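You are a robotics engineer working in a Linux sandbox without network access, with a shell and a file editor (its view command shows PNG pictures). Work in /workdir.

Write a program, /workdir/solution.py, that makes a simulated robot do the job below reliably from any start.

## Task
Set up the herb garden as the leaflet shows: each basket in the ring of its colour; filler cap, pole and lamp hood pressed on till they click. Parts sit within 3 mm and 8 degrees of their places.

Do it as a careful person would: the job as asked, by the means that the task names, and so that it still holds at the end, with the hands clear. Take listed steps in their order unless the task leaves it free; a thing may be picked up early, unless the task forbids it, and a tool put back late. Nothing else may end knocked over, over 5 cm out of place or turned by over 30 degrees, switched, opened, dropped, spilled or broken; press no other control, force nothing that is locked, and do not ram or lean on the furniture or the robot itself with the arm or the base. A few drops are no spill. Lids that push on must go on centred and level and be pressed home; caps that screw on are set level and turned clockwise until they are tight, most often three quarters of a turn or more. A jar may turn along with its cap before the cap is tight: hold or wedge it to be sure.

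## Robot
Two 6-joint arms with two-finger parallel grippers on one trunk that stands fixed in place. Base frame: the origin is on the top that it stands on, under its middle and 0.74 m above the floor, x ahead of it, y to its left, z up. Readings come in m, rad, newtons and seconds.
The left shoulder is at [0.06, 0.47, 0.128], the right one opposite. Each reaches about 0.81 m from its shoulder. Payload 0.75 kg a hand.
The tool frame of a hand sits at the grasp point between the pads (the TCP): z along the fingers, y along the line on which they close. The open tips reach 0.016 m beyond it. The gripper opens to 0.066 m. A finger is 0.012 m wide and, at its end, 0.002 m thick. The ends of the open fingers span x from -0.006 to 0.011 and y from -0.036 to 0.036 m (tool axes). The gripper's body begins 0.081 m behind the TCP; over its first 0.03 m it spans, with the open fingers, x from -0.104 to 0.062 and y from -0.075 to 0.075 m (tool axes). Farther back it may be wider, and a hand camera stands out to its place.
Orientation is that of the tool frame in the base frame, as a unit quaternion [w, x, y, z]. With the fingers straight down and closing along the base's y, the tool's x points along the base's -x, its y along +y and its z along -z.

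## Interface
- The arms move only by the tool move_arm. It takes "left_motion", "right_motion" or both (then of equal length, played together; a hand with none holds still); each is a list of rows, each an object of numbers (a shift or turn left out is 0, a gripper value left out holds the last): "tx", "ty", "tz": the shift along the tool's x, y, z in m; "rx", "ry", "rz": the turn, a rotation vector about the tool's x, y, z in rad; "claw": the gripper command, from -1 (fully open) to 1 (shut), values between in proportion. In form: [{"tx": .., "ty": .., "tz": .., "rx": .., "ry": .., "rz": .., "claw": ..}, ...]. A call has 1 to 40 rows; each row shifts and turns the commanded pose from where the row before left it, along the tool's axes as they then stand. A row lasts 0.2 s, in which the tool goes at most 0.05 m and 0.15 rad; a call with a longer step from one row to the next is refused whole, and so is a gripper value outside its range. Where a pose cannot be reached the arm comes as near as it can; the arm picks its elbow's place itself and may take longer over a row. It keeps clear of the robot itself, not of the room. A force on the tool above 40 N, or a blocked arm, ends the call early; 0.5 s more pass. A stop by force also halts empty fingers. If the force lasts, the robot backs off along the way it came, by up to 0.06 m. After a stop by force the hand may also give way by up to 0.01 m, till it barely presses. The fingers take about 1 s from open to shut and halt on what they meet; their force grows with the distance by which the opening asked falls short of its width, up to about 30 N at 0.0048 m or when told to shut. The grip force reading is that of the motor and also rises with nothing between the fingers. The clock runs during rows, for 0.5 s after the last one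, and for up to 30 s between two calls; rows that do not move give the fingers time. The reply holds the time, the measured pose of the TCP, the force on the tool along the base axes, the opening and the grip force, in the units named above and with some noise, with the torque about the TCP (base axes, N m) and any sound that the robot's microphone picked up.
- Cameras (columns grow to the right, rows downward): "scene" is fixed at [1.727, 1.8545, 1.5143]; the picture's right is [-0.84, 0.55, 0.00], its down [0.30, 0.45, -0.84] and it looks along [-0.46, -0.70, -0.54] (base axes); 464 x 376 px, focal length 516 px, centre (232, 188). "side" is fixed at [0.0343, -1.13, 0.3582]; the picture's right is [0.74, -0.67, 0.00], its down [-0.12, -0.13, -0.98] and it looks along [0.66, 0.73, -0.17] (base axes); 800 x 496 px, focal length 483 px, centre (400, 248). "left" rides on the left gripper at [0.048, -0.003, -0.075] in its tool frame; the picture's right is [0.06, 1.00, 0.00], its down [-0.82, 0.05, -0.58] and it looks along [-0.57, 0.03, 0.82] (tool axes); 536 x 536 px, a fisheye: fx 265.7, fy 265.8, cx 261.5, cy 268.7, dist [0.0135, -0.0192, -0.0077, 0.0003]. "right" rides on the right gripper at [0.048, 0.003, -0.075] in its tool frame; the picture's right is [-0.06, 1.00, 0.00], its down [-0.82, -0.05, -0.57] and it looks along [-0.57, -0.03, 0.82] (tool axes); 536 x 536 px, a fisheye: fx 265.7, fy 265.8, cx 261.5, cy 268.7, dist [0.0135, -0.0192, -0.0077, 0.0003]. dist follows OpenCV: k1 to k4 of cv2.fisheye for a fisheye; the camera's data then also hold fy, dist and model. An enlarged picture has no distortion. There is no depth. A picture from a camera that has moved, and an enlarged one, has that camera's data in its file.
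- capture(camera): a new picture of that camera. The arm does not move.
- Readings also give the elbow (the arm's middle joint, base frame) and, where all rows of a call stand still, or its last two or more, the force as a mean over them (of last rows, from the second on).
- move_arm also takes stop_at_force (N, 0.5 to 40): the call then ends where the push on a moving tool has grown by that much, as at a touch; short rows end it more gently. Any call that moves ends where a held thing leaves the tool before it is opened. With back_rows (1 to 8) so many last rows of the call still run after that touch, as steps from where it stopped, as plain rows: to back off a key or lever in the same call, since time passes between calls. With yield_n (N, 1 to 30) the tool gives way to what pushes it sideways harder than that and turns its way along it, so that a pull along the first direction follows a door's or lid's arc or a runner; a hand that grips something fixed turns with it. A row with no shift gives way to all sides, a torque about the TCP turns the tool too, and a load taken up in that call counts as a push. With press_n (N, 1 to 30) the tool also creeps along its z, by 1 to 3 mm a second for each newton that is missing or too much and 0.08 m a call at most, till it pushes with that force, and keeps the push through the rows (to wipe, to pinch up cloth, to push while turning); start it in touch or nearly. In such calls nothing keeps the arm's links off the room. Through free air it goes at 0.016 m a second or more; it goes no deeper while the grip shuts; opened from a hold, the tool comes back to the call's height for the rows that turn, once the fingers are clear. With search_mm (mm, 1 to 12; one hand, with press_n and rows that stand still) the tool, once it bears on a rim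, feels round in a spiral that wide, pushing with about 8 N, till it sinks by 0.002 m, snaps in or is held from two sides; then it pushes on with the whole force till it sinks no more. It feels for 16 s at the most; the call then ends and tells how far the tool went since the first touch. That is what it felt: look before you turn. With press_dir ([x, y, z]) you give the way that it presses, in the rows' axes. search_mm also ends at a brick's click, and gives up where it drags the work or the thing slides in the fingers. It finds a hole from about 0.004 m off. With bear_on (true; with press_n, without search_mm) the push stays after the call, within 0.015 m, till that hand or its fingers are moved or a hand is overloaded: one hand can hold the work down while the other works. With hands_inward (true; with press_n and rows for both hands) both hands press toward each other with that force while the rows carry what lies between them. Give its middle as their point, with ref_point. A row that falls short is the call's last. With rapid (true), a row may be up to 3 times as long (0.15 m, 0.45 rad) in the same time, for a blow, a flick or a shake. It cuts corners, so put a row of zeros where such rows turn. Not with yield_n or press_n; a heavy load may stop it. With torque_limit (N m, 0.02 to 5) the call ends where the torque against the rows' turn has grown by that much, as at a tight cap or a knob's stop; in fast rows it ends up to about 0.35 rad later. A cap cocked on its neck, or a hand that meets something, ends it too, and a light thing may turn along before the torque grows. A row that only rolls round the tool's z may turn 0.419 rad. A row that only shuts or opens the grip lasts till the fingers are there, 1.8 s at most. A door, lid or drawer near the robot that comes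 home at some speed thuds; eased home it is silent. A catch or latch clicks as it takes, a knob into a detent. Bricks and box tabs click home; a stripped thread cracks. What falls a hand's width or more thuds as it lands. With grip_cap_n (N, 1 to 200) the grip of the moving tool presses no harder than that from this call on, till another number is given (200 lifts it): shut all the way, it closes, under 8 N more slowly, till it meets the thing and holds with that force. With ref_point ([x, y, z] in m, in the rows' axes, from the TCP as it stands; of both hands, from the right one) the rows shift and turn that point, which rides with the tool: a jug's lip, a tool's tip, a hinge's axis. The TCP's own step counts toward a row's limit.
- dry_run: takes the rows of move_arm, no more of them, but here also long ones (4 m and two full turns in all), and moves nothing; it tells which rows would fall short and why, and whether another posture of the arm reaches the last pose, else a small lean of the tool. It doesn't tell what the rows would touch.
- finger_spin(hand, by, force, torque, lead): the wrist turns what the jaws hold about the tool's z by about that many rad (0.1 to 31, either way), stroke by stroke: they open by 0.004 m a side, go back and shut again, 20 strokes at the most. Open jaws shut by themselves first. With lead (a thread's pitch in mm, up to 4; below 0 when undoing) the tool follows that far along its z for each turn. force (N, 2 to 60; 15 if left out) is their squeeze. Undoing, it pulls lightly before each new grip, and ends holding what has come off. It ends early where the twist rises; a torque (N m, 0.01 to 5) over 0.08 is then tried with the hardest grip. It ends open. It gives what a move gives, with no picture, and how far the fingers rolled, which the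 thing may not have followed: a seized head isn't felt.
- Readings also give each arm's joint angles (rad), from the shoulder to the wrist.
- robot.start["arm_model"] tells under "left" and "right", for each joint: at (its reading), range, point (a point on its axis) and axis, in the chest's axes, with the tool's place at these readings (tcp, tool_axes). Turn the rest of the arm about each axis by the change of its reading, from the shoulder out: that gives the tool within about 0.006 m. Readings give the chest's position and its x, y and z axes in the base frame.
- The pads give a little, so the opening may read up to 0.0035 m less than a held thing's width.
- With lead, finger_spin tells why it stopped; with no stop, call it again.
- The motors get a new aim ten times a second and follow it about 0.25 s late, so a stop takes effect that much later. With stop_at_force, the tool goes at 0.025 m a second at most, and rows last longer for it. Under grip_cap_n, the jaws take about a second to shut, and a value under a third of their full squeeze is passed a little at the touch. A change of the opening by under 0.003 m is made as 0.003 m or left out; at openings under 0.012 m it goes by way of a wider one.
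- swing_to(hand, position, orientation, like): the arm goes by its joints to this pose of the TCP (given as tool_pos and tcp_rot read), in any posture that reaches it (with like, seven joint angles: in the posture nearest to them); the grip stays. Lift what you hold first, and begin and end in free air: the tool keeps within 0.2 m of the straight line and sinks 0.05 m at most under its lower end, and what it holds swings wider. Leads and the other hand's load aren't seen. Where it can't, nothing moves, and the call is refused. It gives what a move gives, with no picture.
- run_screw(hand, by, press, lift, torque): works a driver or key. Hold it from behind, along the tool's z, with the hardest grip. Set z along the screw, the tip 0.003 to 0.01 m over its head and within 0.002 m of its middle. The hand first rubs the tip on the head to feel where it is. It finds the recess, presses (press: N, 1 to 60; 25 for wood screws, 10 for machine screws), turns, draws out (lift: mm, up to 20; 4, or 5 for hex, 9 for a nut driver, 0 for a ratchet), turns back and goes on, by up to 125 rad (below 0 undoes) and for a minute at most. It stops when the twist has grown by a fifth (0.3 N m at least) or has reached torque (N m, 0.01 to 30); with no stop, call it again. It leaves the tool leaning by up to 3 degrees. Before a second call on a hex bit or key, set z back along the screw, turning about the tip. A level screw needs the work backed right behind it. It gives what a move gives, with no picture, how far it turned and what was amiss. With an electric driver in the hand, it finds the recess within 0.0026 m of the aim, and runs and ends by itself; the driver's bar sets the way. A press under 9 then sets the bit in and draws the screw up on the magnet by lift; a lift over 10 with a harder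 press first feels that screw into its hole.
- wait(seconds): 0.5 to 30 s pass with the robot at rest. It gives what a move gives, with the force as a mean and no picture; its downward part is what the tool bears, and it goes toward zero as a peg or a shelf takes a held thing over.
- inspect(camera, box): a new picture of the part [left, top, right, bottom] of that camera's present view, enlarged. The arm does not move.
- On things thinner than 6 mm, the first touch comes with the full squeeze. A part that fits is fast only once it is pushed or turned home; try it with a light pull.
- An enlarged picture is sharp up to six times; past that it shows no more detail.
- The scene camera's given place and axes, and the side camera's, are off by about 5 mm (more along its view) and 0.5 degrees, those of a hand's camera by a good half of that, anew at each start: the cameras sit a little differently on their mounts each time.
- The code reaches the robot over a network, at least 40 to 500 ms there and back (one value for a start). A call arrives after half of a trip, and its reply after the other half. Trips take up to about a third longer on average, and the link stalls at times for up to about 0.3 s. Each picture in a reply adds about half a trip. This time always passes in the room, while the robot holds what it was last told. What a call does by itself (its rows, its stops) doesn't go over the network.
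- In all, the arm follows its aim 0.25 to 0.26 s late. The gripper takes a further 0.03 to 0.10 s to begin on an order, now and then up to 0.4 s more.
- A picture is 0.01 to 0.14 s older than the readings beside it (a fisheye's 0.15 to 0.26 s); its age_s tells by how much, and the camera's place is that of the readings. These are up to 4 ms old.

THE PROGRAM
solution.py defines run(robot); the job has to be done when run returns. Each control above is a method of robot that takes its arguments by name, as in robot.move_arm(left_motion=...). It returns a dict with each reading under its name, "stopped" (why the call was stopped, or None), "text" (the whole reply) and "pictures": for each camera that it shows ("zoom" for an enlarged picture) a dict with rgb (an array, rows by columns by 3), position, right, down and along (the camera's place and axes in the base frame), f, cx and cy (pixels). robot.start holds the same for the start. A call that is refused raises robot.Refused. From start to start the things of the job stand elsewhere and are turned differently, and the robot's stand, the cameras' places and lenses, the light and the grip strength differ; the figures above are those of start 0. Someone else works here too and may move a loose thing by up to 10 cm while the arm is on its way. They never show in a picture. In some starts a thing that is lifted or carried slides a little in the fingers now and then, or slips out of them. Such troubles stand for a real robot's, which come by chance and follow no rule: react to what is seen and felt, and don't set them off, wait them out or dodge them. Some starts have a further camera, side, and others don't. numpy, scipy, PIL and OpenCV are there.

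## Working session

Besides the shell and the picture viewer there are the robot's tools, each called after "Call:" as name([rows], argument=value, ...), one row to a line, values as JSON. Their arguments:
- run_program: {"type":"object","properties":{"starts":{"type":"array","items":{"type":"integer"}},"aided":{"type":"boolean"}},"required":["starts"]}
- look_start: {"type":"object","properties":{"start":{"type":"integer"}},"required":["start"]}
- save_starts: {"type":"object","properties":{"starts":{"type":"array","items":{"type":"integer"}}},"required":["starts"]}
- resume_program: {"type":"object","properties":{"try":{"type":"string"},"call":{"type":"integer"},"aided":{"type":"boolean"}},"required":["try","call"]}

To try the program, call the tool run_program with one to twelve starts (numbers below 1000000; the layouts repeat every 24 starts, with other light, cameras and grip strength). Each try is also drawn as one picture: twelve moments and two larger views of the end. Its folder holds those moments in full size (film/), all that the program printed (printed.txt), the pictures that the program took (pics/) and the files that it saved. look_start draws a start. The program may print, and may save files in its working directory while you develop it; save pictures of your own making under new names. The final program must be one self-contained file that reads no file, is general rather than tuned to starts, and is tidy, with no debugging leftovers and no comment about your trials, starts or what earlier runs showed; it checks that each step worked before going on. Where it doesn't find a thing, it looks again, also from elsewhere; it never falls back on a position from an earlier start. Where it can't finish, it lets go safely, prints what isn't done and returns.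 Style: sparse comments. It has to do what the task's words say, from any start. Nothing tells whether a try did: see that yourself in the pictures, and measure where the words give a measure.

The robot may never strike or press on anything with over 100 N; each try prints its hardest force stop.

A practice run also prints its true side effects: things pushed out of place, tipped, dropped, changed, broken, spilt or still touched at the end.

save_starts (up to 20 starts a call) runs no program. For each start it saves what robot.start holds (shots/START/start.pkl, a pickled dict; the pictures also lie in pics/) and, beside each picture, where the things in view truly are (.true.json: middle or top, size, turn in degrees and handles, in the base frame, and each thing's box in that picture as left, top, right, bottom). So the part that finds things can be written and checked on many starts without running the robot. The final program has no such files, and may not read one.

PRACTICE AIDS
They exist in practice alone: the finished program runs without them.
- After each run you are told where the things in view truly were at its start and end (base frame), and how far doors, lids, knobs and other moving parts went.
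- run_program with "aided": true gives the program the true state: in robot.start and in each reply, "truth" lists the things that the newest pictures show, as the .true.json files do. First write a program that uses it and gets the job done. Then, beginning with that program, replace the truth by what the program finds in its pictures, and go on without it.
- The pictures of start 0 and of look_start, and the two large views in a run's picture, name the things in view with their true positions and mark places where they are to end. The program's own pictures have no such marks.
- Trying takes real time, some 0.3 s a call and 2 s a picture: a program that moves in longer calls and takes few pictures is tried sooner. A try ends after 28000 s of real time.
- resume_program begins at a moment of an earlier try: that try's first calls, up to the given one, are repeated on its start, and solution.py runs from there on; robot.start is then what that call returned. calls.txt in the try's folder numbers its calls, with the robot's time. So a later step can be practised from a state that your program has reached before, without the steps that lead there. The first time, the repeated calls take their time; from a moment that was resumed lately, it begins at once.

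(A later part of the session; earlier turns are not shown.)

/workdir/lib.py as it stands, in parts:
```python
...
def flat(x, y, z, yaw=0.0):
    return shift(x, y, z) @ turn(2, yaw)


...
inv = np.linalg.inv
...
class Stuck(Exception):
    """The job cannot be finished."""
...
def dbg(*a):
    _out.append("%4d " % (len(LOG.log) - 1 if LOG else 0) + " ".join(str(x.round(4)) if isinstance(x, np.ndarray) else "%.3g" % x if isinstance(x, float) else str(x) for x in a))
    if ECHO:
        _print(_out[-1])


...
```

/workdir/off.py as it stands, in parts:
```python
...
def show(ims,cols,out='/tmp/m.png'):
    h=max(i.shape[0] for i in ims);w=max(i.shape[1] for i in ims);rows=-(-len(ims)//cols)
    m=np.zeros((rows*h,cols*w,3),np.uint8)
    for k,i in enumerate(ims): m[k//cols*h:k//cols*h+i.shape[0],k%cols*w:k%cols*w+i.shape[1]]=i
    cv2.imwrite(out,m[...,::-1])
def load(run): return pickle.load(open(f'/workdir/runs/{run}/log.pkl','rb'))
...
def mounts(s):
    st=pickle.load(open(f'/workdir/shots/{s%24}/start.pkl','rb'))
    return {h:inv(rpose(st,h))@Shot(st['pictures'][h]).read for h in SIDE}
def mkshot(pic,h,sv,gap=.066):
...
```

Call:
run_program(starts=[9,10,12,13,14,15,16,17,18,19,20,21], aided=true)

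```text
start 9: the program ran to its end; ended at 1253 s after 899 calls; force stops 0; side effects: none; picture: runs/014_start9/film.png
truly, at the start (base frame, m): herb garden tank middle [0.516, 0.115, 0.038], turned 104.0 degrees; water pump middle [0.509, 0.469, 0.025], turned -3.0 degrees; grow deck middle [0.416, -0.21, 0.018], turned 87.0 degrees; green seed basket middle [0.621, -0.22, 0.026], turned 87.0 degrees; peat cone middle [0.618, -0.278, 0.029], turned 87.0 degrees; sprouting dome middle [0.62, 0.32, 0.021], turned 82.0 degrees; yellow seed basket middle [0.543, -0.275, 0.026], turned 87.0 degrees; peat cone middle [0.58, -0.11, 0.029], turned 175.0 degrees; sprouting dome middle [0.619, 0.385, 0.021], turned 78.0 degrees; red seed basket middle [0.615, -0.336, 0.026], turned 87.0 degrees; peat cone middle [0.54, -0.332, 0.029], turned 87.0 degrees; sprouting dome middle [0.613, 0.482, 0.021], turned 86.0 degrees; purple seed basket middle [0.627, -0.104, 0.026], turned 87.0 degrees; peat cone middle [0.546, -0.217, 0.029], turned 87.0 degrees; sprouting dome middle [0.528, 0.338, 0.021], turned 86.0 degrees; blue seed basket middle [0.549, -0.159, 0.026], turned 87.0 degrees
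truly, at the end (base frame, m): herb garden tank middle [0.431, 0.142, 0.038], turned -1.0 degrees; water pump middle [0.431, 0.129, 0.025], turned -1.0 degrees; grow deck middle [0.431, 0.128, 0.081], turned -1.0 degrees; green seed basket middle [0.341, 0.1, 0.067], turned 97.0 degrees; peat cone middle [0.522, 0.098, 0.073], turned 127.0 degrees; sprouting dome middle [0.387, 0.158, 0.096], turned 51.0 degrees; yellow seed basket middle [0.431, 0.099, 0.067], turned 92.0 degrees; peat cone middle [0.477, 0.157, 0.073], turned 180.0 degrees; sprouting dome middle [0.341, 0.101, 0.096], turned 82.0 degrees; red seed basket middle [0.522, 0.097, 0.067], turned 127.0 degrees; peat cone middle [0.431, 0.098, 0.073], turned 118.0 degrees; sprouting dome middle [0.477, 0.157, 0.096], turned 39.0 degrees; purple seed basket middle [0.387, 0.157, 0.067], turned 155.0 degrees; peat cone middle [0.342, 0.099, 0.073], turned 107.0 degrees; sprouting dome middle [0.432, 0.099, 0.096], turned 47.0 degrees; blue seed basket middle [0.477, 0.157, 0.067], turned 149.0 degrees
Trying again: the tank is not where it was.
cpu 60 calls 900

start 10: the program ran to its end; ended at 1072 s after 885 calls; force stops 0; side effects: none; picture: runs/014_start10/film.png
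truly, at the start (base frame, m): herb garden tank middle [0.515, 0.109, 0.038], turned 88.0 degrees; water pump middle [0.543, 0.471, 0.025], turned 88.0 degrees; grow deck middle [0.405, -0.225, 0.018], turned 90.0 degrees; green seed basket middle [0.61, -0.225, 0.026], turned 90.0 degrees; peat cone middle [0.633, -0.262, 0.029], turned 104.0 degrees; sprouting dome middle [0.614, 0.324, 0.021], turned 88.0 degrees; yellow seed basket middle [0.535, -0.283, 0.026], turned 90.0 degrees; peat cone middle [0.61, -0.167, 0.029], turned 90.0 degrees; sprouting dome middle [0.616, 0.399, 0.021], turned 88.0 degrees; red seed basket middle [0.61, -0.341, 0.026], turned 90.0 degrees; peat cone middle [0.556, -0.332, 0.029], turned 175.0 degrees; sprouting dome middle [0.618, 0.474, 0.021], turned 88.0 degrees; purple seed basket middle [0.61, -0.109, 0.026], turned 90.0 degrees; peat cone middle [0.511, -0.232, 0.029], turned -73.0 degrees; sprouting dome middle [0.539, 0.326, 0.021], turned 88.0 degrees; blue seed basket middle [0.535, -0.167, 0.026], turned 90.0 degrees
truly, at the end (base frame, m): herb garden tank middle [0.434, 0.149, 0.038], turned 0.0 degrees; water pump middle [0.434, 0.135, 0.025], turned 0.0 degrees; grow deck middle [0.434, 0.136, 0.081], turned 0.0 degrees; green seed basket middle [0.345, 0.108, 0.067], turned -156.0 degrees; peat cone middle [0.48, 0.165, 0.073], turned 124.0 degrees; sprouting dome middle [0.391, 0.165, 0.096], turned 51.0 degrees; yellow seed basket middle [0.434, 0.108, 0.067], turned -162.0 degrees; peat cone middle [0.391, 0.165, 0.073], turned 111.0 degrees; sprouting dome middle [0.345, 0.108, 0.096], turned 44.0 degrees; red seed basket middle [0.525, 0.107, 0.067], turned 178.0 degrees; peat cone middle [0.345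, 0.109, 0.073], turned -138.0 degrees; sprouting dome middle [0.48, 0.165, 0.096], turned 31.0 degrees; purple seed basket middle [0.39, 0.166, 0.067], turned 143.0 degrees; sprouting dome middle [0.435, 0.107, 0.096], turned 70.0 degrees; blue seed basket middle [0.48, 0.164, 0.067], turned 89.0 degrees; peat cone middle [0.525, 0.107, 0.073], turned 87.0 degrees
Trying again: the dome is not where it was.
cpu 65 calls 886

start 12: the program ran to its end; ended at 1003 s after 851 calls; force stops 0; side effects: none; picture: runs/014_start12/film.png
truly, at the start (base frame, m): herb garden tank middle [0.526, 0.122, 0.038], turned -9.0 degrees; water pump middle [0.522, 0.456, 0.025], turned 93.0 degrees; grow deck middle [0.398, -0.235, 0.018], turned 94.0 degrees; green seed basket middle [0.603, -0.22, 0.026], turned 94.0 degrees; peat cone middle [0.59, -0.292, 0.029], turned 131.0 degrees; sprouting dome middle [0.606, 0.316, 0.021], turned 93.0 degrees; yellow seed basket middle [0.532, -0.284, 0.026], turned 94.0 degrees; peat cone middle [0.599, -0.163, 0.029], turned 94.0 degrees; sprouting dome middle [0.601, 0.391, 0.021], turned 93.0 degrees; red seed basket middle [0.611, -0.336, 0.026], turned 94.0 degrees; sprouting dome middle [0.585, 0.467, 0.021], turned 69.0 degrees; purple seed basket middle [0.595, -0.105, 0.026], turned 94.0 degrees; sprouting dome middle [0.531, 0.311, 0.021], turned 93.0 degrees; blue seed basket middle [0.524, -0.168, 0.026], turned 94.0 degrees; peat cone middle [0.52, -0.11, 0.029], turned 94.0 degrees; sprouting dome middle [0.531, 0.376, 0.021], turned 165.0 degrees
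truly, at the end (base frame, m): herb garden tank middle [0.435, 0.143, 0.038], turned 0.0 degrees; water pump middle [0.435, 0.129, 0.025], turned 0.0 degrees; grow deck middle [0.435, 0.13, 0.081], turned 0.0 degrees; green seed basket middle [0.344, 0.101, 0.067], turned 161.0 degrees; peat cone middle [0.39, 0.159, 0.073], turned 167.0 degrees; sprouting dome middle [0.392, 0.159, 0.096], turned 67.0 degrees; yellow seed basket middle [0.434, 0.102, 0.067], turned 108.0 degrees; peat cone middle [0.524, 0.101, 0.073], turned 131.0 degrees; sprouting dome middle [0.525, 0.101, 0.096], turned 53.0 degrees; red seed basket middle [0.525, 0.101, 0.067], turned 78.0 degrees; sprouting dome middle [0.435, 0.103, 0.096], turned 26.0 degrees; purple seed basket middle [0.391, 0.16, 0.067], turned 159.0 degrees; sprouting dome middle [0.345, 0.101, 0.096], turned 67.0 degrees; blue seed basket middle [0.481, 0.159, 0.067], turned 152.0 degrees; sprouting dome middle [0.48, 0.16, 0.096], turned 166.0 degrees; filler cap middle [0.545, 0.163, 0.082], turned 177.0 degrees
Trying again: the lamp hood is not where it was.
cpu 58 calls 852

start 13: the program ran to its end; ended at 1126 s after 824 calls; force stops 0; side effects: none; picture: runs/014_start13/film.png
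truly, at the start (base frame, m): herb garden tank middle [0.519, 0.099, 0.038], turned 145.0 degrees; water pump middle [0.56, 0.473, 0.025], turned 66.0 degrees; grow deck middle [0.411, -0.225, 0.018], turned 90.0 degrees; green seed basket middle [0.616, -0.225, 0.026], turned 90.0 degrees; peat cone middle [0.616, -0.283, 0.029], turned 90.0 degrees; sprouting dome middle [0.606, 0.305, 0.021], turned 19.0 degrees; yellow seed basket middle [0.541, -0.283, 0.026], turned 90.0 degrees; peat cone middle [0.616, -0.167, 0.029], turned 90.0 degrees; sprouting dome middle [0.575, 0.37, 0.021], turned 96.0 degrees; red seed basket middle [0.616, -0.341, 0.026], turned 90.0 degrees; peat cone middle [0.541, -0.341, 0.029], turned 90.0 degrees; sprouting dome middle [0.618, 0.448, 0.021], turned 82.0 degrees; purple seed basket middle [0.616, -0.109, 0.026], turned 90.0 degrees; peat cone middle [0.506, -0.234, 0.029], turned 36.0 degrees; sprouting dome middle [0.524, 0.309, 0.021], turned 82.0 degrees; blue seed basket middle [0.541, -0.167, 0.026], turned 90.0 degrees
truly, at the end (base frame, m): herb garden tank middle [0.439, 0.147, 0.038], turned -1.0 degrees; water pump middle [0.439, 0.133, 0.025], turned 179.0 degrees; grow deck middle [0.439, 0.134, 0.081], turned -1.0 degrees; green seed basket middle [0.348, 0.106, 0.067], turned 149.0 degrees; peat cone middle [0.393, 0.165, 0.073], turned 134.0 degrees; sprouting dome middle [0.395, 0.164, 0.096], turned -22.0 degrees; yellow seed basket middle [0.439, 0.106, 0.067], turned -179.0 degrees; peat cone middle [0.484, 0.163, 0.073], turned 100.0 degrees; sprouting dome middle [0.439, 0.106, 0.096], turned 63.0 degrees; red seed basket middle [0.528, 0.106, 0.067], turned 88.0 degrees; peat cone middle [0.349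, 0.107, 0.073], turned 121.0 degrees; sprouting dome middle [0.35, 0.107, 0.096], turned 44.0 degrees; purple seed basket middle [0.394, 0.166, 0.067], turned 162.0 degrees; peat cone middle [0.439, 0.106, 0.073], turned 60.0 degrees; sprouting dome middle [0.485, 0.164, 0.096], turned 54.0 degrees; blue seed basket middle [0.484, 0.164, 0.067], turned 63.0 degrees
cpu 54 calls 825

start 14: the program ran to its end; ended at 500 s after 231 calls; force stops 0; side effects: none; picture: runs/014_start14/film.png
truly, at the start (base frame, m): herb garden tank middle [0.485, 0.064, 0.038], turned 160.0 degrees; water pump middle [0.543, 0.472, 0.025], turned 89.0 degrees; grow deck middle [0.418, -0.221, 0.018], turned 89.0 degrees; green seed basket middle [0.648, -0.239, 0.026], turned 30.0 degrees; peat cone middle [0.622, -0.283, 0.029], turned 89.0 degrees; sprouting dome middle [0.6, 0.302, 0.021], turned 85.0 degrees; yellow seed basket middle [0.547, -0.282, 0.026], turned 89.0 degrees; peat cone middle [0.649, -0.189, 0.029], turned -84.0 degrees; sprouting dome middle [0.608, 0.377, 0.021], turned 85.0 degrees; red seed basket middle [0.62, -0.341, 0.026], turned 89.0 degrees; peat cone middle [0.545, -0.34, 0.029], turned 89.0 degrees; sprouting dome middle [0.628, 0.436, 0.021], turned -97.0 degrees; purple seed basket middle [0.625, -0.109, 0.026], turned 89.0 degrees; peat cone middle [0.572, -0.223, 0.029], turned -121.0 degrees; sprouting dome middle [0.509, 0.302, 0.021], turned 53.0 degrees; blue seed basket middle [0.549, -0.166, 0.026], turned 89.0 degrees
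truly, at the end (base frame, m): herb garden tank middle [0.485, 0.064, 0.038], turned 160.0 degrees; water pump middle [0.543, 0.472, 0.025], turned 89.0 degrees; grow deck middle [0.418, -0.221, 0.018], turned 89.0 degrees; green seed basket middle [0.648, -0.239, 0.026], turned 30.0 degrees; peat cone middle [0.622, -0.283, 0.029], turned 89.0 degrees; sprouting dome middle [0.6, 0.302, 0.021], turned 85.0 degrees; yellow seed basket middle [0.547, -0.282, 0.026], turned 89.0 degrees; peat cone middle [0.649, -0.189, 0.029], turned -84.0 degrees; sprouting dome middle [0.608, 0.377, 0.021], turned 85.0 degrees; red seed basket middle [0.62, -0.341, 0.026], turned 89.0 degrees; peat cone middle [0.545, -0.34, 0.029], turned 89.0 degrees; sprouting dome middle [0.628, 0.436, 0.021], turned -97.0 degrees; purple seed basket middle [0.625, -0.109, 0.026], turned 89.0 degrees; peat cone middle [0.572, -0.223, 0.029], turned -121.0 degrees; sprouting dome middle [0.509, 0.302, 0.021], turned 53.0 degrees; blue seed basket middle [0.549, -0.166, 0.026], turned 89.0 degrees
Stopped: the dome is not to be seen. Not done: pump, deck, baskets, cones, domes, filler cap, pole, lamp hood.
cpu 156 calls 232

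start 15: the program ran to its end; ended at 1099 s after 830 calls; force stops 0; side effects: none; picture: runs/014_start15/film.png
truly, at the start (base frame, m): herb garden tank middle [0.514, 0.101, 0.038], turned 96.0 degrees; water pump middle [0.484, 0.47, 0.025], turned -139.0 degrees; grow deck middle [0.415, -0.221, 0.018], turned 91.0 degrees; green seed basket middle [0.62, -0.216, 0.026], turned 91.0 degrees; peat cone middle [0.621, -0.274, 0.029], turned 91.0 degrees; sprouting dome middle [0.592, 0.303, 0.021], turned 91.0 degrees; yellow seed basket middle [0.546, -0.276, 0.026], turned 91.0 degrees; peat cone middle [0.619, -0.158, 0.029], turned 91.0 degrees; sprouting dome middle [0.591, 0.378, 0.021], turned 91.0 degrees; red seed basket middle [0.623, -0.332, 0.026], turned 91.0 degrees; peat cone middle [0.548, -0.334, 0.029], turned 91.0 degrees; sprouting dome middle [0.59, 0.453, 0.021], turned 91.0 degrees; purple seed basket middle [0.645, -0.082, 0.026], turned 18.0 degrees; peat cone middle [0.545, -0.218, 0.029], turned 91.0 degrees; sprouting dome middle [0.528, 0.305, 0.021], turned -162.0 degrees; blue seed basket middle [0.544, -0.16, 0.026], turned 91.0 degrees
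truly, at the end (base frame, m): herb garden tank middle [0.43, 0.145, 0.038], turned -1.0 degrees; water pump middle [0.484, 0.47, 0.025], turned -140.0 degrees; grow deck middle [0.43, 0.132, 0.081], turned -1.0 degrees; green seed basket middle [0.339, 0.107, 0.067], turned 129.0 degrees; peat cone middle [0.519, 0.102, 0.073], turned 119.0 degrees; sprouting dome middle [0.387, 0.162, 0.096], turned 70.0 degrees; yellow seed basket middle [0.429, 0.105, 0.067], turned 98.0 degrees; peat cone middle [0.339, 0.106, 0.073], turned 117.0 degrees; sprouting dome middle [0.34, 0.106, 0.096], turned 73.0 degrees; red seed basket middle [0.518, 0.103, 0.067], turned 133.0 degrees; peat cone middle [0.385, 0.161, 0.073], turned 134.0 degrees; sprouting dome middle [0.475, 0.16, 0.096], turned 46.0 degrees; purple seed basket middle [0.386, 0.162, 0.067], turned 41.0 degrees; peat cone middle [0.428, 0.105, 0.073], turned 106.0 degrees; sprouting dome middle [0.429, 0.105, 0.096], turned 168.0 degrees; blue seed basket middle [0.475, 0.161, 0.067], turned 63.0 degrees
Trying again: the left arm was stopped: stopped in row 4 (left hand): the held thing left the tool; the commanded pose is now the measured one.
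cpu 59 calls 831

start 16: the program ran to its end; ended at 1269 s after 920 calls; force stops 0; side effects: none; picture: runs/014_start16/film.png
truly, at the start (base frame, m): herb garden tank middle [0.473, 0.118, 0.038], turned 99.0 degrees; water pump middle [0.5, 0.468, 0.025], turned 151.0 degrees; grow deck middle [0.401, -0.22, 0.018], turned 89.0 degrees; green seed basket middle [0.606, -0.224, 0.026], turned 89.0 degrees; peat cone middle [0.604, -0.282, 0.029], turned 89.0 degrees; sprouting dome middle [0.588, 0.33, 0.021], turned -3.0 degrees; yellow seed basket middle [0.53, -0.28, 0.026], turned 89.0 degrees; peat cone middle [0.552, -0.232, 0.029], turned 93.0 degrees; sprouting dome middle [0.599, 0.406, 0.021], turned 91.0 degrees; red seed basket middle [0.603, -0.34, 0.026], turned 89.0 degrees; peat cone middle [0.55, -0.329, 0.029], turned -58.0 degrees; sprouting dome middle [0.579, 0.483, 0.021], turned -167.0 degrees; purple seed basket middle [0.638, -0.106, 0.026], turned 8.0 degrees; peat cone middle [0.5, -0.214, 0.029], turned -177.0 degrees; sprouting dome middle [0.525, 0.329, 0.021], turned 91.0 degrees; blue seed basket middle [0.498, -0.148, 0.026], turned -177.0 degrees
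truly, at the end (base frame, m): herb garden tank middle [0.438, 0.143, 0.038], turned -1.0 degrees; grow deck middle [0.439, 0.129, 0.081], turned -1.0 degrees; green seed basket middle [0.35, 0.102, 0.067], turned 146.0 degrees; peat cone middle [0.53, 0.102, 0.073], turned 102.0 degrees; sprouting dome middle [0.438, 0.101, 0.096], turned -30.0 degrees; yellow seed basket middle [0.44, 0.101, 0.067], turned 73.0 degrees; peat cone middle [0.35, 0.102, 0.073], turned 126.0 degrees; sprouting dome middle [0.35, 0.101, 0.096], turned 45.0 degrees; red seed basket middle [0.53, 0.102, 0.067], turned 53.0 degrees; peat cone middle [0.44, 0.1, 0.073], turned -33.0 degrees; sprouting dome middle [0.396, 0.159, 0.096], turned 159.0 degrees; purple seed basket middle [0.395, 0.16, 0.067], turned 92.0 degrees; peat cone middle [0.395, 0.16, 0.073], turned -146.0 degrees; sprouting dome middle [0.485, 0.159, 0.096], turned 61.0 degrees; blue seed basket middle [0.484, 0.159, 0.067], turned -129.0 degrees; peat cone middle [0.485, 0.159, 0.073], turned -90.0 degrees
Trying again: the red basket does not go in.
cpu 54 calls 921

start 17: the program ran to its end; ended at 1115 s after 801 calls; force stops 0; side effects: none; picture: runs/014_start17/film.png
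truly, at the start (base frame, m): herb garden tank middle [0.502, 0.084, 0.038], turned 4.0 degrees; water pump middle [0.524, 0.432, 0.025], turned -159.0 degrees; grow deck middle [0.414, -0.23, 0.018], turned 93.0 degrees; green seed basket middle [0.619, -0.221, 0.026], turned 93.0 degrees; peat cone middle [0.621, -0.278, 0.029], turned 93.0 degrees; sprouting dome middle [0.624, 0.294, 0.021], turned 92.0 degrees; yellow seed basket middle [0.546, -0.282, 0.026], turned 93.0 degrees; peat cone middle [0.616, -0.163, 0.029], turned 93.0 degrees; sprouting dome middle [0.621, 0.369, 0.021], turned 92.0 degrees; red seed basket middle [0.624, -0.336, 0.026], turned 93.0 degrees; peat cone middle [0.549, -0.34, 0.029], turned 93.0 degrees; sprouting dome middle [0.618, 0.444, 0.021], turned 92.0 degrees; purple seed basket middle [0.613, -0.105, 0.026], turned 93.0 degrees; peat cone middle [0.505, -0.223, 0.029], turned -18.0 degrees; sprouting dome middle [0.549, 0.291, 0.021], turned 92.0 degrees; blue seed basket middle [0.541, -0.166, 0.026], turned 93.0 degrees
truly, at the end (base frame, m): herb garden tank middle [0.438, 0.146, 0.038], turned 0.0 degrees; water pump middle [0.438, 0.132, 0.025], turned 0.0 degrees; grow deck middle [0.438, 0.132, 0.081], turned -1.0 degrees; green seed basket middle [0.349, 0.104, 0.067], turned 107.0 degrees; peat cone middle [0.348, 0.105, 0.073], turned 134.0 degrees; sprouting dome middle [0.395, 0.162, 0.096], turned 52.0 degrees; yellow seed basket middle [0.439, 0.104, 0.067], turned 167.0 degrees; peat cone middle [0.484, 0.163, 0.073], turned 94.0 degrees; sprouting dome middle [0.348, 0.105, 0.096], turned 54.0 degrees; red seed basket middle [0.527, 0.104, 0.067], turned 120.0 degrees; peat cone middle [0.393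, 0.162, 0.073], turned 134.0 degrees; sprouting dome middle [0.484, 0.163, 0.096], turned 46.0 degrees; purple seed basket middle [0.394, 0.163, 0.067], turned 145.0 degrees; sprouting dome middle [0.527, 0.103, 0.096], turned 60.0 degrees; blue seed basket middle [0.483, 0.163, 0.067], turned 89.0 degrees; sprouting dome middle [0.44, 0.104, 0.096], turned -39.0 degrees
Trying again: the tank is not where it was.
cpu 56 calls 802

start 18: the program ran to its end; ended at 312 s after 210 calls; force stops 0; side effects: none; picture: runs/014_start18/film.png
truly, at the start (base frame, m): herb garden tank middle [0.521, 0.128, 0.038], turned -177.0 degrees; water pump middle [0.533, 0.434, 0.025], turned 94.0 degrees; grow deck middle [0.405, -0.225, 0.018], turned 90.0 degrees; green seed basket middle [0.61, -0.225, 0.026], turned 90.0 degrees; peat cone middle [0.61, -0.283, 0.029], turned 90.0 degrees; sprouting dome middle [0.65, 0.307, 0.021], turned 169.0 degrees; yellow seed basket middle [0.535, -0.283, 0.026], turned 90.0 degrees; peat cone middle [0.61, -0.167, 0.029], turned 90.0 degrees; sprouting dome middle [0.613, 0.37, 0.021], turned 94.0 degrees; red seed basket middle [0.61, -0.341, 0.026], turned 90.0 degrees; peat cone middle [0.496, -0.346, 0.029], turned 65.0 degrees; sprouting dome middle [0.608, 0.445, 0.021], turned 94.0 degrees; purple seed basket middle [0.61, -0.109, 0.026], turned 90.0 degrees; peat cone middle [0.493, -0.219, 0.029], turned -97.0 degrees; sprouting dome middle [0.544, 0.29, 0.021], turned 94.0 degrees; blue seed basket middle [0.535, -0.167, 0.026], turned 90.0 degrees
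truly, at the end (base frame, m): herb garden tank middle [0.461, 0.035, 0.038], turned 2.0 degrees; water pump middle [0.461, 0.02, 0.025], turned 2.0 degrees; grow deck middle [0.461, 0.026, 0.085], turned 2.0 degrees; green seed basket middle [0.61, -0.225, 0.026], turned 90.0 degrees; peat cone middle [0.61, -0.283, 0.029], turned 90.0 degrees; sprouting dome middle [0.65, 0.307, 0.021], turned 169.0 degrees; yellow seed basket middle [0.535, -0.283, 0.026], turned 90.0 degrees; peat cone middle [0.61, -0.167, 0.029], turned 90.0 degrees; sprouting dome middle [0.613, 0.37, 0.021], turned 94.0 degrees; red seed basket middle [0.61, -0.341, 0.026], turned 90.0 degrees; peat cone middle [0.496, -0.346, 0.029], turned 65.0 degrees; sprouting dome middle [0.608, 0.445, 0.021], turned 94.0 degrees; purple seed basket middle [0.61, -0.109, 0.026], turned 90.0 degrees; peat cone middle [0.493, -0.219, 0.029], turned -97.0 degrees; sprouting dome middle [0.544, 0.29, 0.021], turned 94.0 degrees; blue seed basket middle [0.535, -0.167, 0.026], turned 90.0 degrees
Trying again: the deck does not sit right.
Stopped: the tank is out of reach. Not done: deck, baskets, cones, domes, filler cap, pole, lamp hood.
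cpu 32 calls 211

start 19: the program ran to its end; ended at 1186 s after 932 calls; force stops 0; side effects: none; picture: runs/014_start19/film.png
truly, at the start (base frame, m): herb garden tank middle [0.49, 0.116, 0.038], turned -27.0 degrees; water pump middle [0.528, 0.497, 0.025], turned -175.0 degrees; grow deck middle [0.412, -0.205, 0.018], turned 85.0 degrees; green seed basket middle [0.616, -0.224, 0.026], turned 85.0 degrees; peat cone middle [0.611, -0.282, 0.029], turned 85.0 degrees; sprouting dome middle [0.611, 0.315, 0.021], turned 90.0 degrees; yellow seed basket middle [0.536, -0.275, 0.026], turned 85.0 degrees; peat cone middle [0.639, -0.064, 0.025], turned 98.0 degrees; sprouting dome middle [0.627, 0.383, 0.021], turned -89.0 degrees; red seed basket middle [0.605, -0.339, 0.026], turned 85.0 degrees; peat cone middle [0.531, -0.333, 0.029], turned 85.0 degrees; sprouting dome middle [0.612, 0.465, 0.021], turned 90.0 degrees; purple seed basket middle [0.652, -0.121, 0.026], turned -102.0 degrees; peat cone middle [0.51, -0.217, 0.029], turned -132.0 degrees; sprouting dome middle [0.536, 0.316, 0.021], turned 90.0 degrees; blue seed basket middle [0.547, -0.159, 0.026], turned 85.0 degrees
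truly, at the end (base frame, m): herb garden tank middle [0.432, 0.148, 0.038], turned 0.0 degrees; water pump middle [0.432, 0.134, 0.025], turned -180.0 degrees; grow deck middle [0.433, 0.135, 0.081], turned 0.0 degrees; green seed basket middle [0.344, 0.106, 0.067], turned 136.0 degrees; peat cone middle [0.388, 0.164, 0.073], turned 130.0 degrees; sprouting dome middle [0.344, 0.107, 0.096], turned 16.0 degrees; yellow seed basket middle [0.434, 0.106, 0.067], turned 94.0 degrees; peat cone middle [0.478, 0.166, 0.073], turned 103.0 degrees; sprouting dome middle [0.388, 0.163, 0.096], turned -159.0 degrees; red seed basket middle [0.524, 0.107, 0.067], turned 96.0 degrees; sprouting dome middle [0.478, 0.166, 0.096], turned 45.0 degrees; purple seed basket middle [0.388, 0.164, 0.067], turned -84.0 degrees; peat cone middle [0.344, 0.105, 0.073], turned -101.0 degrees; sprouting dome middle [0.435, 0.105, 0.096], turned 59.0 degrees; blue seed basket middle [0.477, 0.166, 0.067], turned 91.0 degrees; peat cone middle [0.524, 0.106, 0.073], turned 90.0 degrees
Trying again: the pump lies badly in the fingers.
Trying again: the pump lies badly in the fingers.
Trying again: the pump lies badly in the fingers.
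Trying again: the pole is not where it was.
cpu 61 calls 933

start 20: the program ran to its end; ended at 1111 s after 808 calls; force stops 0; side effects: none; picture: runs/014_start20/film.png
truly, at the start (base frame, m): herb garden tank middle [0.488, 0.078, 0.038], turned -32.0 degrees; water pump middle [0.539, 0.441, 0.025], turned 87.0 degrees; grow deck middle [0.405, -0.225, 0.018], turned 90.0 degrees; green seed basket middle [0.61, -0.225, 0.026], turned 90.0 degrees; peat cone middle [0.61, -0.283, 0.029], turned 90.0 degrees; sprouting dome middle [0.605, 0.292, 0.021], turned 87.0 degrees; yellow seed basket middle [0.535, -0.283, 0.026], turned 90.0 degrees; peat cone middle [0.596, -0.152, 0.029], turned 100.0 degrees; sprouting dome middle [0.617, 0.382, 0.021], turned 176.0 degrees; red seed basket middle [0.61, -0.341, 0.026], turned 90.0 degrees; peat cone middle [0.535, -0.341, 0.029], turned 90.0 degrees; sprouting dome middle [0.614, 0.441, 0.021], turned 87.0 degrees; purple seed basket middle [0.61, -0.109, 0.026], turned 90.0 degrees; peat cone middle [0.504, -0.221, 0.029], turned 104.0 degrees; sprouting dome middle [0.531, 0.296, 0.021], turned 87.0 degrees; blue seed basket middle [0.506, -0.161, 0.026], turned 103.0 degrees
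truly, at the end (base frame, m): herb garden tank middle [0.436, 0.145, 0.038], turned -1.0 degrees; water pump middle [0.435, 0.131, 0.025], turned -1.0 degrees; grow deck middle [0.437, 0.132, 0.081], turned -1.0 degrees; green seed basket middle [0.346, 0.105, 0.067], turned 106.0 degrees; peat cone middle [0.436, 0.103, 0.073], turned 124.0 degrees; sprouting dome middle [0.526, 0.102, 0.096], turned 65.0 degrees; yellow seed basket middle [0.436, 0.104, 0.067], turned 154.0 degrees; peat cone middle [0.525, 0.102, 0.073], turned 136.0 degrees; sprouting dome middle [0.391, 0.162, 0.096], turned 134.0 degrees; red seed basket middle [0.525, 0.103, 0.067], turned 101.0 degrees; peat cone middle [0.392, 0.162, 0.073], turned 132.0 degrees; sprouting dome middle [0.347, 0.105, 0.096], turned 96.0 degrees; purple seed basket middle [0.392, 0.162, 0.067], turned 114.0 degrees; peat cone middle [0.346, 0.105, 0.073], turned 131.0 degrees; sprouting dome middle [0.483, 0.161, 0.096], turned 59.0 degrees; blue seed basket middle [0.482, 0.16, 0.067], turned 155.0 degrees
cpu 50 calls 809

start 21: the program ran to its end; ended at 1073 s after 780 calls; force stops 0; side effects: none; picture: runs/014_start21/film.png
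truly, at the start (base frame, m): herb garden tank middle [0.476, 0.12, 0.038], turned 14.0 degrees; water pump middle [0.505, 0.475, 0.025], turned -151.0 degrees; grow deck middle [0.411, -0.225, 0.018], turned 90.0 degrees; green seed basket middle [0.616, -0.223, 0.026], turned 90.0 degrees; peat cone middle [0.639, -0.288, 0.029], turned -73.0 degrees; sprouting dome middle [0.611, 0.332, 0.021], turned -7.0 degrees; yellow seed basket middle [0.541, -0.282, 0.026], turned 90.0 degrees; peat cone middle [0.594, -0.155, 0.029], turned -66.0 degrees; sprouting dome middle [0.597, 0.394, 0.021], turned 91.0 degrees; red seed basket middle [0.617, -0.339, 0.026], turned 90.0 degrees; peat cone middle [0.542, -0.34, 0.029], turned 90.0 degrees; sprouting dome middle [0.596, 0.469, 0.021], turned 91.0 degrees; purple seed basket middle [0.643, -0.089, 0.026], turned -125.0 degrees; peat cone middle [0.541, -0.224, 0.029], turned 90.0 degrees; sprouting dome middle [0.523, 0.318, 0.021], turned 91.0 degrees; blue seed basket middle [0.54, -0.166, 0.026], turned 90.0 degrees
truly, at the end (base frame, m): herb garden tank middle [0.438, 0.142, 0.038], turned -1.0 degrees; water pump middle [0.438, 0.128, 0.025], turned -1.0 degrees; grow deck middle [0.438, 0.129, 0.081], turned -1.0 degrees; green seed basket middle [0.348, 0.103, 0.067], turned 116.0 degrees; peat cone middle [0.348, 0.102, 0.073], turned -27.0 degrees; sprouting dome middle [0.395, 0.159, 0.096], turned -36.0 degrees; yellow seed basket middle [0.438, 0.101, 0.067], turned 165.0 degrees; peat cone middle [0.527, 0.098, 0.073], turned -46.0 degrees; sprouting dome middle [0.348, 0.102, 0.096], turned 80.0 degrees; red seed basket middle [0.527, 0.099, 0.067], turned 118.0 degrees; peat cone middle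 [0.394, 0.16, 0.073], turned 134.0 degrees; sprouting dome middle [0.439, 0.1, 0.096], turned 46.0 degrees; purple seed basket middle [0.394, 0.161, 0.067], turned -102.0 degrees; peat cone middle [0.438, 0.1, 0.073], turned 104.0 degrees; sprouting dome middle [0.482, 0.157, 0.096], turned 68.0 degrees; blue seed basket middle [0.483, 0.158, 0.067], turned 151.0 degrees
cpu 53 calls 781
```

```bash
cd /workdir
echo "== 15"; grep -n "carry left pump" -A48 runs/014_start15/dbg.txt | cut -d- -f2- | cut -c1-190 | head -70
```

```text
== 15
73:  73 carry left pump [0.4894 0.4679 0.0037] 0.024 grip 17 to [0.4665 0.1028 0.0037]
  74   travel [0.4856 0.4641 0.0802] 0 (0, 0)
  77   fit pump 0.963 1 [-0.5 -0.3 -0.4  0.1 -0.1 -5.9]
  77   fit lamp hood 0.76 0.644 [-0.3  0.5  0.8  2.1 -1.2  2.7]
  77   fit dome 0 0 [-0.  0.  0.  0. -0.  0.]
  77   fit dome 0.83 1 [-0.1  0.4  1.   3.7  0.1  0. ]
  77   fit pole 0.795 0.459 [  -6.1    3.4    0.     6.7   -0.1 -206.1]
  77   fit filler cap 0.923 0.945 [ 0.9  0.1 -1.5 -0.1  0.3  0. ]
  77    trim [-0.9771  2.0992 -0.15  ] -1.26
  80   fit pump 0.939 1 [ 0.2 -0.1  0.1 -0.5  1.2 -1.5]
  80   at grasp [ 1.   0.1 -0.4  2.2 -0.4 -3.3] 0.673
  80    trim [-0.7042 -0.4906 -0.1144] 0.673
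  81   gap 0.0312 0.032
  84   fit pump 0.359 0.476 [-0.3 -0.  -0.1  0.1 -1.1 -2.9]
  84   fit pump 0.385 0.476 [-0.5  0.2 -1.3  0.1  6.2 -6.5]
  84   fit pump 0.474 0.463 [-2.9  0.1 -3.8  0.8 99.5 -7.2]
  85 swing_to stopped (left hand): the held thing left the tool; the commanded pose is now the measured one stopped (left hand): the held thing left the tool; the commanded pose is now the m
  85   travel [0.4624 0.1029 0.142 ] 0.00188 (0, 0.04)
  89   fit tank 0.959 0.473 [-0.7  0.5 -0.   2.1  7.4  1.3]
  89   fit pump 0.333 0.476 [ 0.3 -0.3  0.1  0.2 -2.5 -1.3]
  89   fit pump 0.385 0.476 [ 1.5 -0.4  0.9  0.2 -7.1 -1. ]
  89   fit pump 0.395 0.463 [  1.2  -0.3   0.3   0.7 -87.2   0.6]
  92   fit tank 0.929 0.21 [-0.3 -0.1 -0.1  7.1  5.2 -3.6]
  92   fit pump 0.35 0.488 [ 1.1  0.1  0.2 -0.1  4.9  1.6]
  92   fit pump 0.628 0.524 [ 3.7  0.7 -1.1 -0.1 11.3  2.6]
  92   fit pump 0.55 0.488 [ 1.5  0.  -5.1  0.1 -3.9  2.4]
  92    trim [-2.2026 -2.2372 -0.2066] -1.54
  93    trim [0.9376 1.285  0.0852] -5.3
  94    trim [ 1.4254 -0.1078  0.079 ] -2.57
  95    trim [0.4515 0.277  0.0584] -2.56
  96   at place [ 0.1 -0.8 -0.2  5.8  2.7 -0.3]
  96   at place [ 0.1 -0.8 -0.2  5.8  2.7 -0.3]
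  98   fit pump 0.837 0.524 [  0.1   0.1   0.2  -0.  -13.7   8.4]
  98   holds [-0.1 -0.9 -0.4] 0.0123 0.0077
 102   fit tank 0.95 0.392 [ 0.7 -0.2 -0.2  3.4  6.3  4.5]
 102   fit pump 0.5 1 [-0.8  0.1  0.8  1.7  0.8  9.7]
 102 DOUBT pump
 103   travel [0.462  0.1105 0.111 ] 0 (0, 0)
 106   fit tank 0.957 0.569 [ 0.4  0.3 -0.1  4.1  0.  -0.6]
 106   fit pump 0.766 0.573 [ 0.6  3.3 -0.4 -5.4 -1.7 -8.9]
 106   holds [ 0.6  3.4 -0.4] 0.00564 0.00891
 107   travel [0.4422 0.1017 0.1382] 0.00107 (0, 0)
 110   fit tank 1 0.528 [ 0.2 -0.3 -0.4  0.5 -4.   1.2]
 110   fit pump 0.66 0.573 [-1.3 -0.1 -0.3 -3.2  1.2 -3.1]
 110   holds [-1.3  0.  -0.3] 0.00344 0.00314
 110 drag [0.4669 0.1031] -1.38 grip 16 [-0.047  0.061  0.07 ] [11.      0.0078] 11
 111   travel [0.4212 0.1651 0.1146] 0.000345 (0, 0)
 114   fit tank 0.876 0.591 [ 0.3 -0.1 -0.2  2.  -2.5 -1.2]
 114    trim [-1.1352 -1.1734 -0.0397] -0.613
```

```bash
cd /workdir && echo "== 18"; grep -n "carry right deck" -A70 runs/014_start18/dbg.txt | cut -d- -f2- | cut -c1-170 | grep -v travel | head -64; echo "== 14"; grep "found\|SEEK\|CLOSER\|CAND" runs/014_start14/dbg.txt | cut -c1-120 | sed -n '11,34p'
```

```text
== 18
0.2207  0.016 ] 0 grip 28 to [0.4606 0.0253 0.0792]
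 142   fit deck 1 0.766 [ 0.4  0.   0.2 -1.5  1.2  1.5]
 142   fit cone 0 0 [ 0.  0. -0.  0.  0. -0.]
 142    trim [ 0.3526 -0.7766 -0.0995] 0.383
 145   fit deck 0.994 0.621 [-0.1 -0.1 -0.  -0.3  1.2 -0.1]
 145   at grasp [-0.1  2.4  1.9 -6.6 -5.8 -0.4] -1.47
 145    trim [ 1.1432  2.435  -0.1265] -1.47
 146    trim [1.1427 1.5232 0.017 ] -1.46
 147    trim [ 1.0039  1.5031 -0.0097] -1.36
 148    trim [0.9258 1.3589 0.0384] -1.41
 149    trim [0.5475 1.1461 0.0724] -1.27
 150   gap 0.0074 0.006
 153   fit deck 1 0.681 [ 0.2  0.   0.1 -1.4 -1.4  0.5]
 158   fit deck 0.995 0.677 [ 0.2  0.   0.1 -0.9 -6.7 -1.8]
 162   fit tank 0.873 0.493 [-0.1  0.3 -0.6 -0.1  2.9  2.1]
 162   fit deck 0.927 0.876 [-1.8 -1.  -1.9  4.9 -5.7 -6.8]
 165   fit deck 0.995 0.681 [ 0.2  0.   0.1 -0.3 -9.7 -3.3]
 169   fit tank 0.871 0.425 [-1.5 -1.  -0.6 -0.6 -0.3 -4.5]
 169   fit deck 0.924 0.883 [-1.  -1.4 -1.5  6.9 -4.1 -9.3]
 169    trim [-2.6497  1.4668  0.2501] -2
 170    trim [-0.1352  1.7515  0.0476] -5.16
 171    trim [-0.1645  1.1083  0.0064] -1.81
 172    trim [-1.8419 -0.6635 -0.0001] 2.82
 173    trim [1.6864 0.345  0.0139] 3.27
 174    trim [ 0.055  -0.1944 -0.1587] 3.53
 175   at place [ 0.   2.1  5.8 12.9 -9.8  4.3]
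 176   at place [-0.   4.2  4.6 24.4 -8.2  3.4]
 178   fit deck 0.989 0.645 [ 0.1  0.3 -0.6 44.1  3.4 -1.9]
 178   holds [-0.1  4.   3.8] 0.069 0.00489
 182   fit deck 0.995 0.752 [-0.2  4.5  3.8 67.2  6.4  4.4]
 182   holds [-0.2  3.9  3.8] 0.0675 0.0044
 182 DOUBT deck
 186   fit deck 0.901 0.894 [ 0.1  4.2  3.5 60.4  5.3  1.8]
 186   holds [0.1 3.7 3.5] 0.0607 0.00178
 190   fit deck 0.989 0.979 [-0.2  4.8  3.7 65.2  4.9  5.1]
 190   holds [-0.1  4.3  3.7] 0.0653 0.0051
 194   fit deck 0.966 0.943 [ 0.1  3.7  3.6 69.5  3.6  2. ]
 194   holds [0.2 3.2 3.6] 0.0696 0.00195
 194 SETBACK the deck does not sit right
 208 SEEK deck [0.4614 0.0272 0.    ] 1
 208 CANDIDATE False [0.4613 0.031  0.0837 0.0713 0.0564]
 208 drag [0.4615 0.0272] 3.05 grip 3 [-0.      0.0782  0.0745] [0.     0.0003] 4
 208 STOPPED the tank is out of reach
== 14
  56   found 1 [0.551  0.4682 0.0033] 88.8 0.0301
  56   found 0.943 [0.6078 0.2987 0.0038] -37.6 0.0321
  56   found 0.936 [0.6142 0.3732 0.0049] 18.7 0.0148
  56   found 0.93 [0.5162 0.2972 0.003 ] -51 0.0335
  56   found 0.92 [0.6362 0.4336 0.0034] -9.06 0.0611
  56   found 0.946 [0.5537 0.5266 0.0026] 84.6 0.00123
  56   found 0.908 [0.6277 0.517  0.0038] 9.83 0.0104
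  56   found 0.689 [0.5507 0.3911 0.0107] -24.1 0.00547
  68 SEEK dome [0.5  0.42 0.  ] 0
  80 SEEK dome [0.5  0.42 0.  ] 0
  92 SEEK dome [0.57 0.36 0.  ] 0
 104 SEEK dome [0.33 0.36 0.  ] 0
 119 SEEK dome [0.57 0.6  0.  ] 0
 131 SEEK dome [0.33 0.6  0.  ] 0
 143 SEEK dome [0.57 0.12 0.  ] 0
 155 SEEK dome [0.33 0.12 0.  ] 0
 169 SEEK dome [ 0.57 -0.12  0.  ] 0
 181 SEEK dome [ 0.33 -0.12  0.  ] 0
 193 SEEK dome [ 0.57 -0.36  0.  ] 0
 205 SEEK dome [ 0.33 -0.36  0.  ] 0
 217 SEEK dome [ 0.57 -0.6   0.  ] 0
 229 SEEK dome [ 0.33 -0.6   0.  ] 0
```

```bash
cd /workdir && export OMP_NUM_THREADS=1 && cat > a.py <<'E'
import off,glob,re
from off import np
from lib import *
for d in sorted(glob.glob('runs/014_start*')):
    L=open(d+'/dbg.txt').read().split('\n');i=[k for k,l in enumerate(L) if 'carry right deck' in l]
    if not i: continue
    log=off.load(d[5:]);rows=[]
    for l in L[i[0]:]:
        if 'holds' in l: rows.append(l);break
        if 'at place' in l or 'trim' in l or 'fit tank' in l: rows.append(l)
    n=int([r for r in rows if 'fit tank' in r][-1].split()[0])
    tr={t['name']:t for t in log[n][2]['truth']};T,D=tr['herb garden tank'],tr['grow deck']
    t=((inv(flat(*T['centre'],np.radians(T['yaw'])))[:3]@np.r_[D['centre'],1]+[0,.0135,0])*1e3).round(1)
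    tm=[r for r in rows if 'trim' in r and int(r.split()[0])>=n];v=lambda r:np.array(r[r.index('[')+1:r.index(']')].split(),float)
    print(d[14:],'true',t[:2],'believed',-v(tm[0])[:2].round(1),'ntrim',len(tm),'last',-v(tm[-1])[:2].round(1),tm[-1].split()[-1],'| place',[v(r)[:4].tolist() for r in rows if 'at place' in r],rows[-1][11:])
E
python3 a.py
```

```text
10 true [-0.5 -0.5] believed [-0.8 -1.2] ntrim 6 last [ 0.2 -1. ] -1.09 | place [[-0.2, -1.0, -1.1, -6.9], [-0.2, -1.0, -1.1, -6.9]] s [-0.2 -0.7 -1.3] 0.00524 0.00452
12 true [-0.4  2.5] believed [-0.3  2.2] ntrim 3 last [-0.   0.4] 1.98 | place [[0.4, 0.6, 0.3, -4.1], [0.4, 0.6, 0.3, -4.1]] s [0.2 0.6 0.4] 0.00522 0.0042
13 true [ 0.5 -1.5] believed [ 0.3 -1.6] ntrim 5 last [-0.5  0.4] -1.23 | place [[0.3, 0.3, -0.5, -4.3], [0.3, 0.3, -0.5, -4.3]] s [ 0.2  0.4 -0.6] 0.00392 0.0036
15 true [1.3 0.4] believed [1.9 0.1] ntrim 3 last [-0.1 -0.4] -2.09 | place [[0.1, -0.6, 1.3, -9.3], [0.1, -0.6, 1.3, -9.3]] s [-0.2 -0.5  1. ] 0.00876 0.00265
16 true [ 0.5 -0.5] believed [ 0. -1.] ntrim 6 last [0.8 0. ] 1.15 | place [[1.1, -0.1, 0.9, -7.8], [1.1, -0.1, 0.9, -7.8]] s [0.9 0.  1. ] 0.012 0.00232
17 true [ 1.2 -1.6] believed [ 0.9 -1.4] ntrim 6 last [ 0.1 -0.6] 1.23 | place [[0.1, -0.1, -1.1, -7.5], [0.1, -0.1, -1.1, -7.5]] s [ 0.3  0.1 -1.3] 0.00205 0.00306
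18 true [ 2.5 -0.6] believed [ 2.6 -1.5] ntrim 6 last [-0.1  0.2] 3.53 | place [[0.0, 2.1, 5.8, 12.9], [-0.0, 4.2, 4.6, 24.4]] s [-0.1  4.   3.8] 0.069 0.00489
19 true [-0.4  1.5] believed [-1.1  0.3] ntrim 4 last [-0.2 -0. ] -1.4 | place [[-0.0, -0.2, 1.3, -3.9], [-0.0, -0.2, 1.3, -3.9]] s [ 0.  -0.   1.3] 0.00525 0.00133
20 true [ 1.2 -1.6] believed [ 0.5 -1.5] ntrim 3 last [-0.2 -0.2] -1.38 | place [[0.7, 0.8, 1.1, -2.9], [0.7, 0.8, 1.1, -2.9]] s [0.6 0.8 1.2] 0.0103 0.00376
21 true [0.5 0.5] believed [-0.1  0.3] ntrim 1 last [-0.1  0.3] -3.85 | place [[-1.0, -0.0, -0.8, -4.0], [-1.0, -0.0, -0.8, -4.0]] s [-1.   0.2 -1. ] 0.00197 0.00267
9 true [0.8 0.5] believed [1.3 0. ] ntrim 6 last [-0.7 -0.8] 1.05 | place [[-0.3, -0.7, 2.2, -7.4], [0.2, -0.2, 0.3, -3.5]] s [ 0.3 -0.2  0.4] 0.00598 0.000849
```

```bash
cd /workdir && export OMP_NUM_THREADS=1 && cat > b2.py <<'E'
import off,cv2
L=off.load('014_start14');ims=[]
for n,(name,kw,r) in enumerate(L[:70]):
    if name=='capture' and kw['camera']=='left': ims.append(cv2.imdecode(r['pictures']['left']['rgb'],1)[::-1,::-1].copy());cv2.putText(ims[-1],str(n),(5,20),0,.7,(255,255,0),2)
off.show(ims[:4]+ims[7:9],3,'/tmp/n.png')
E
python3 b2.py
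```

```text
(no output)
```

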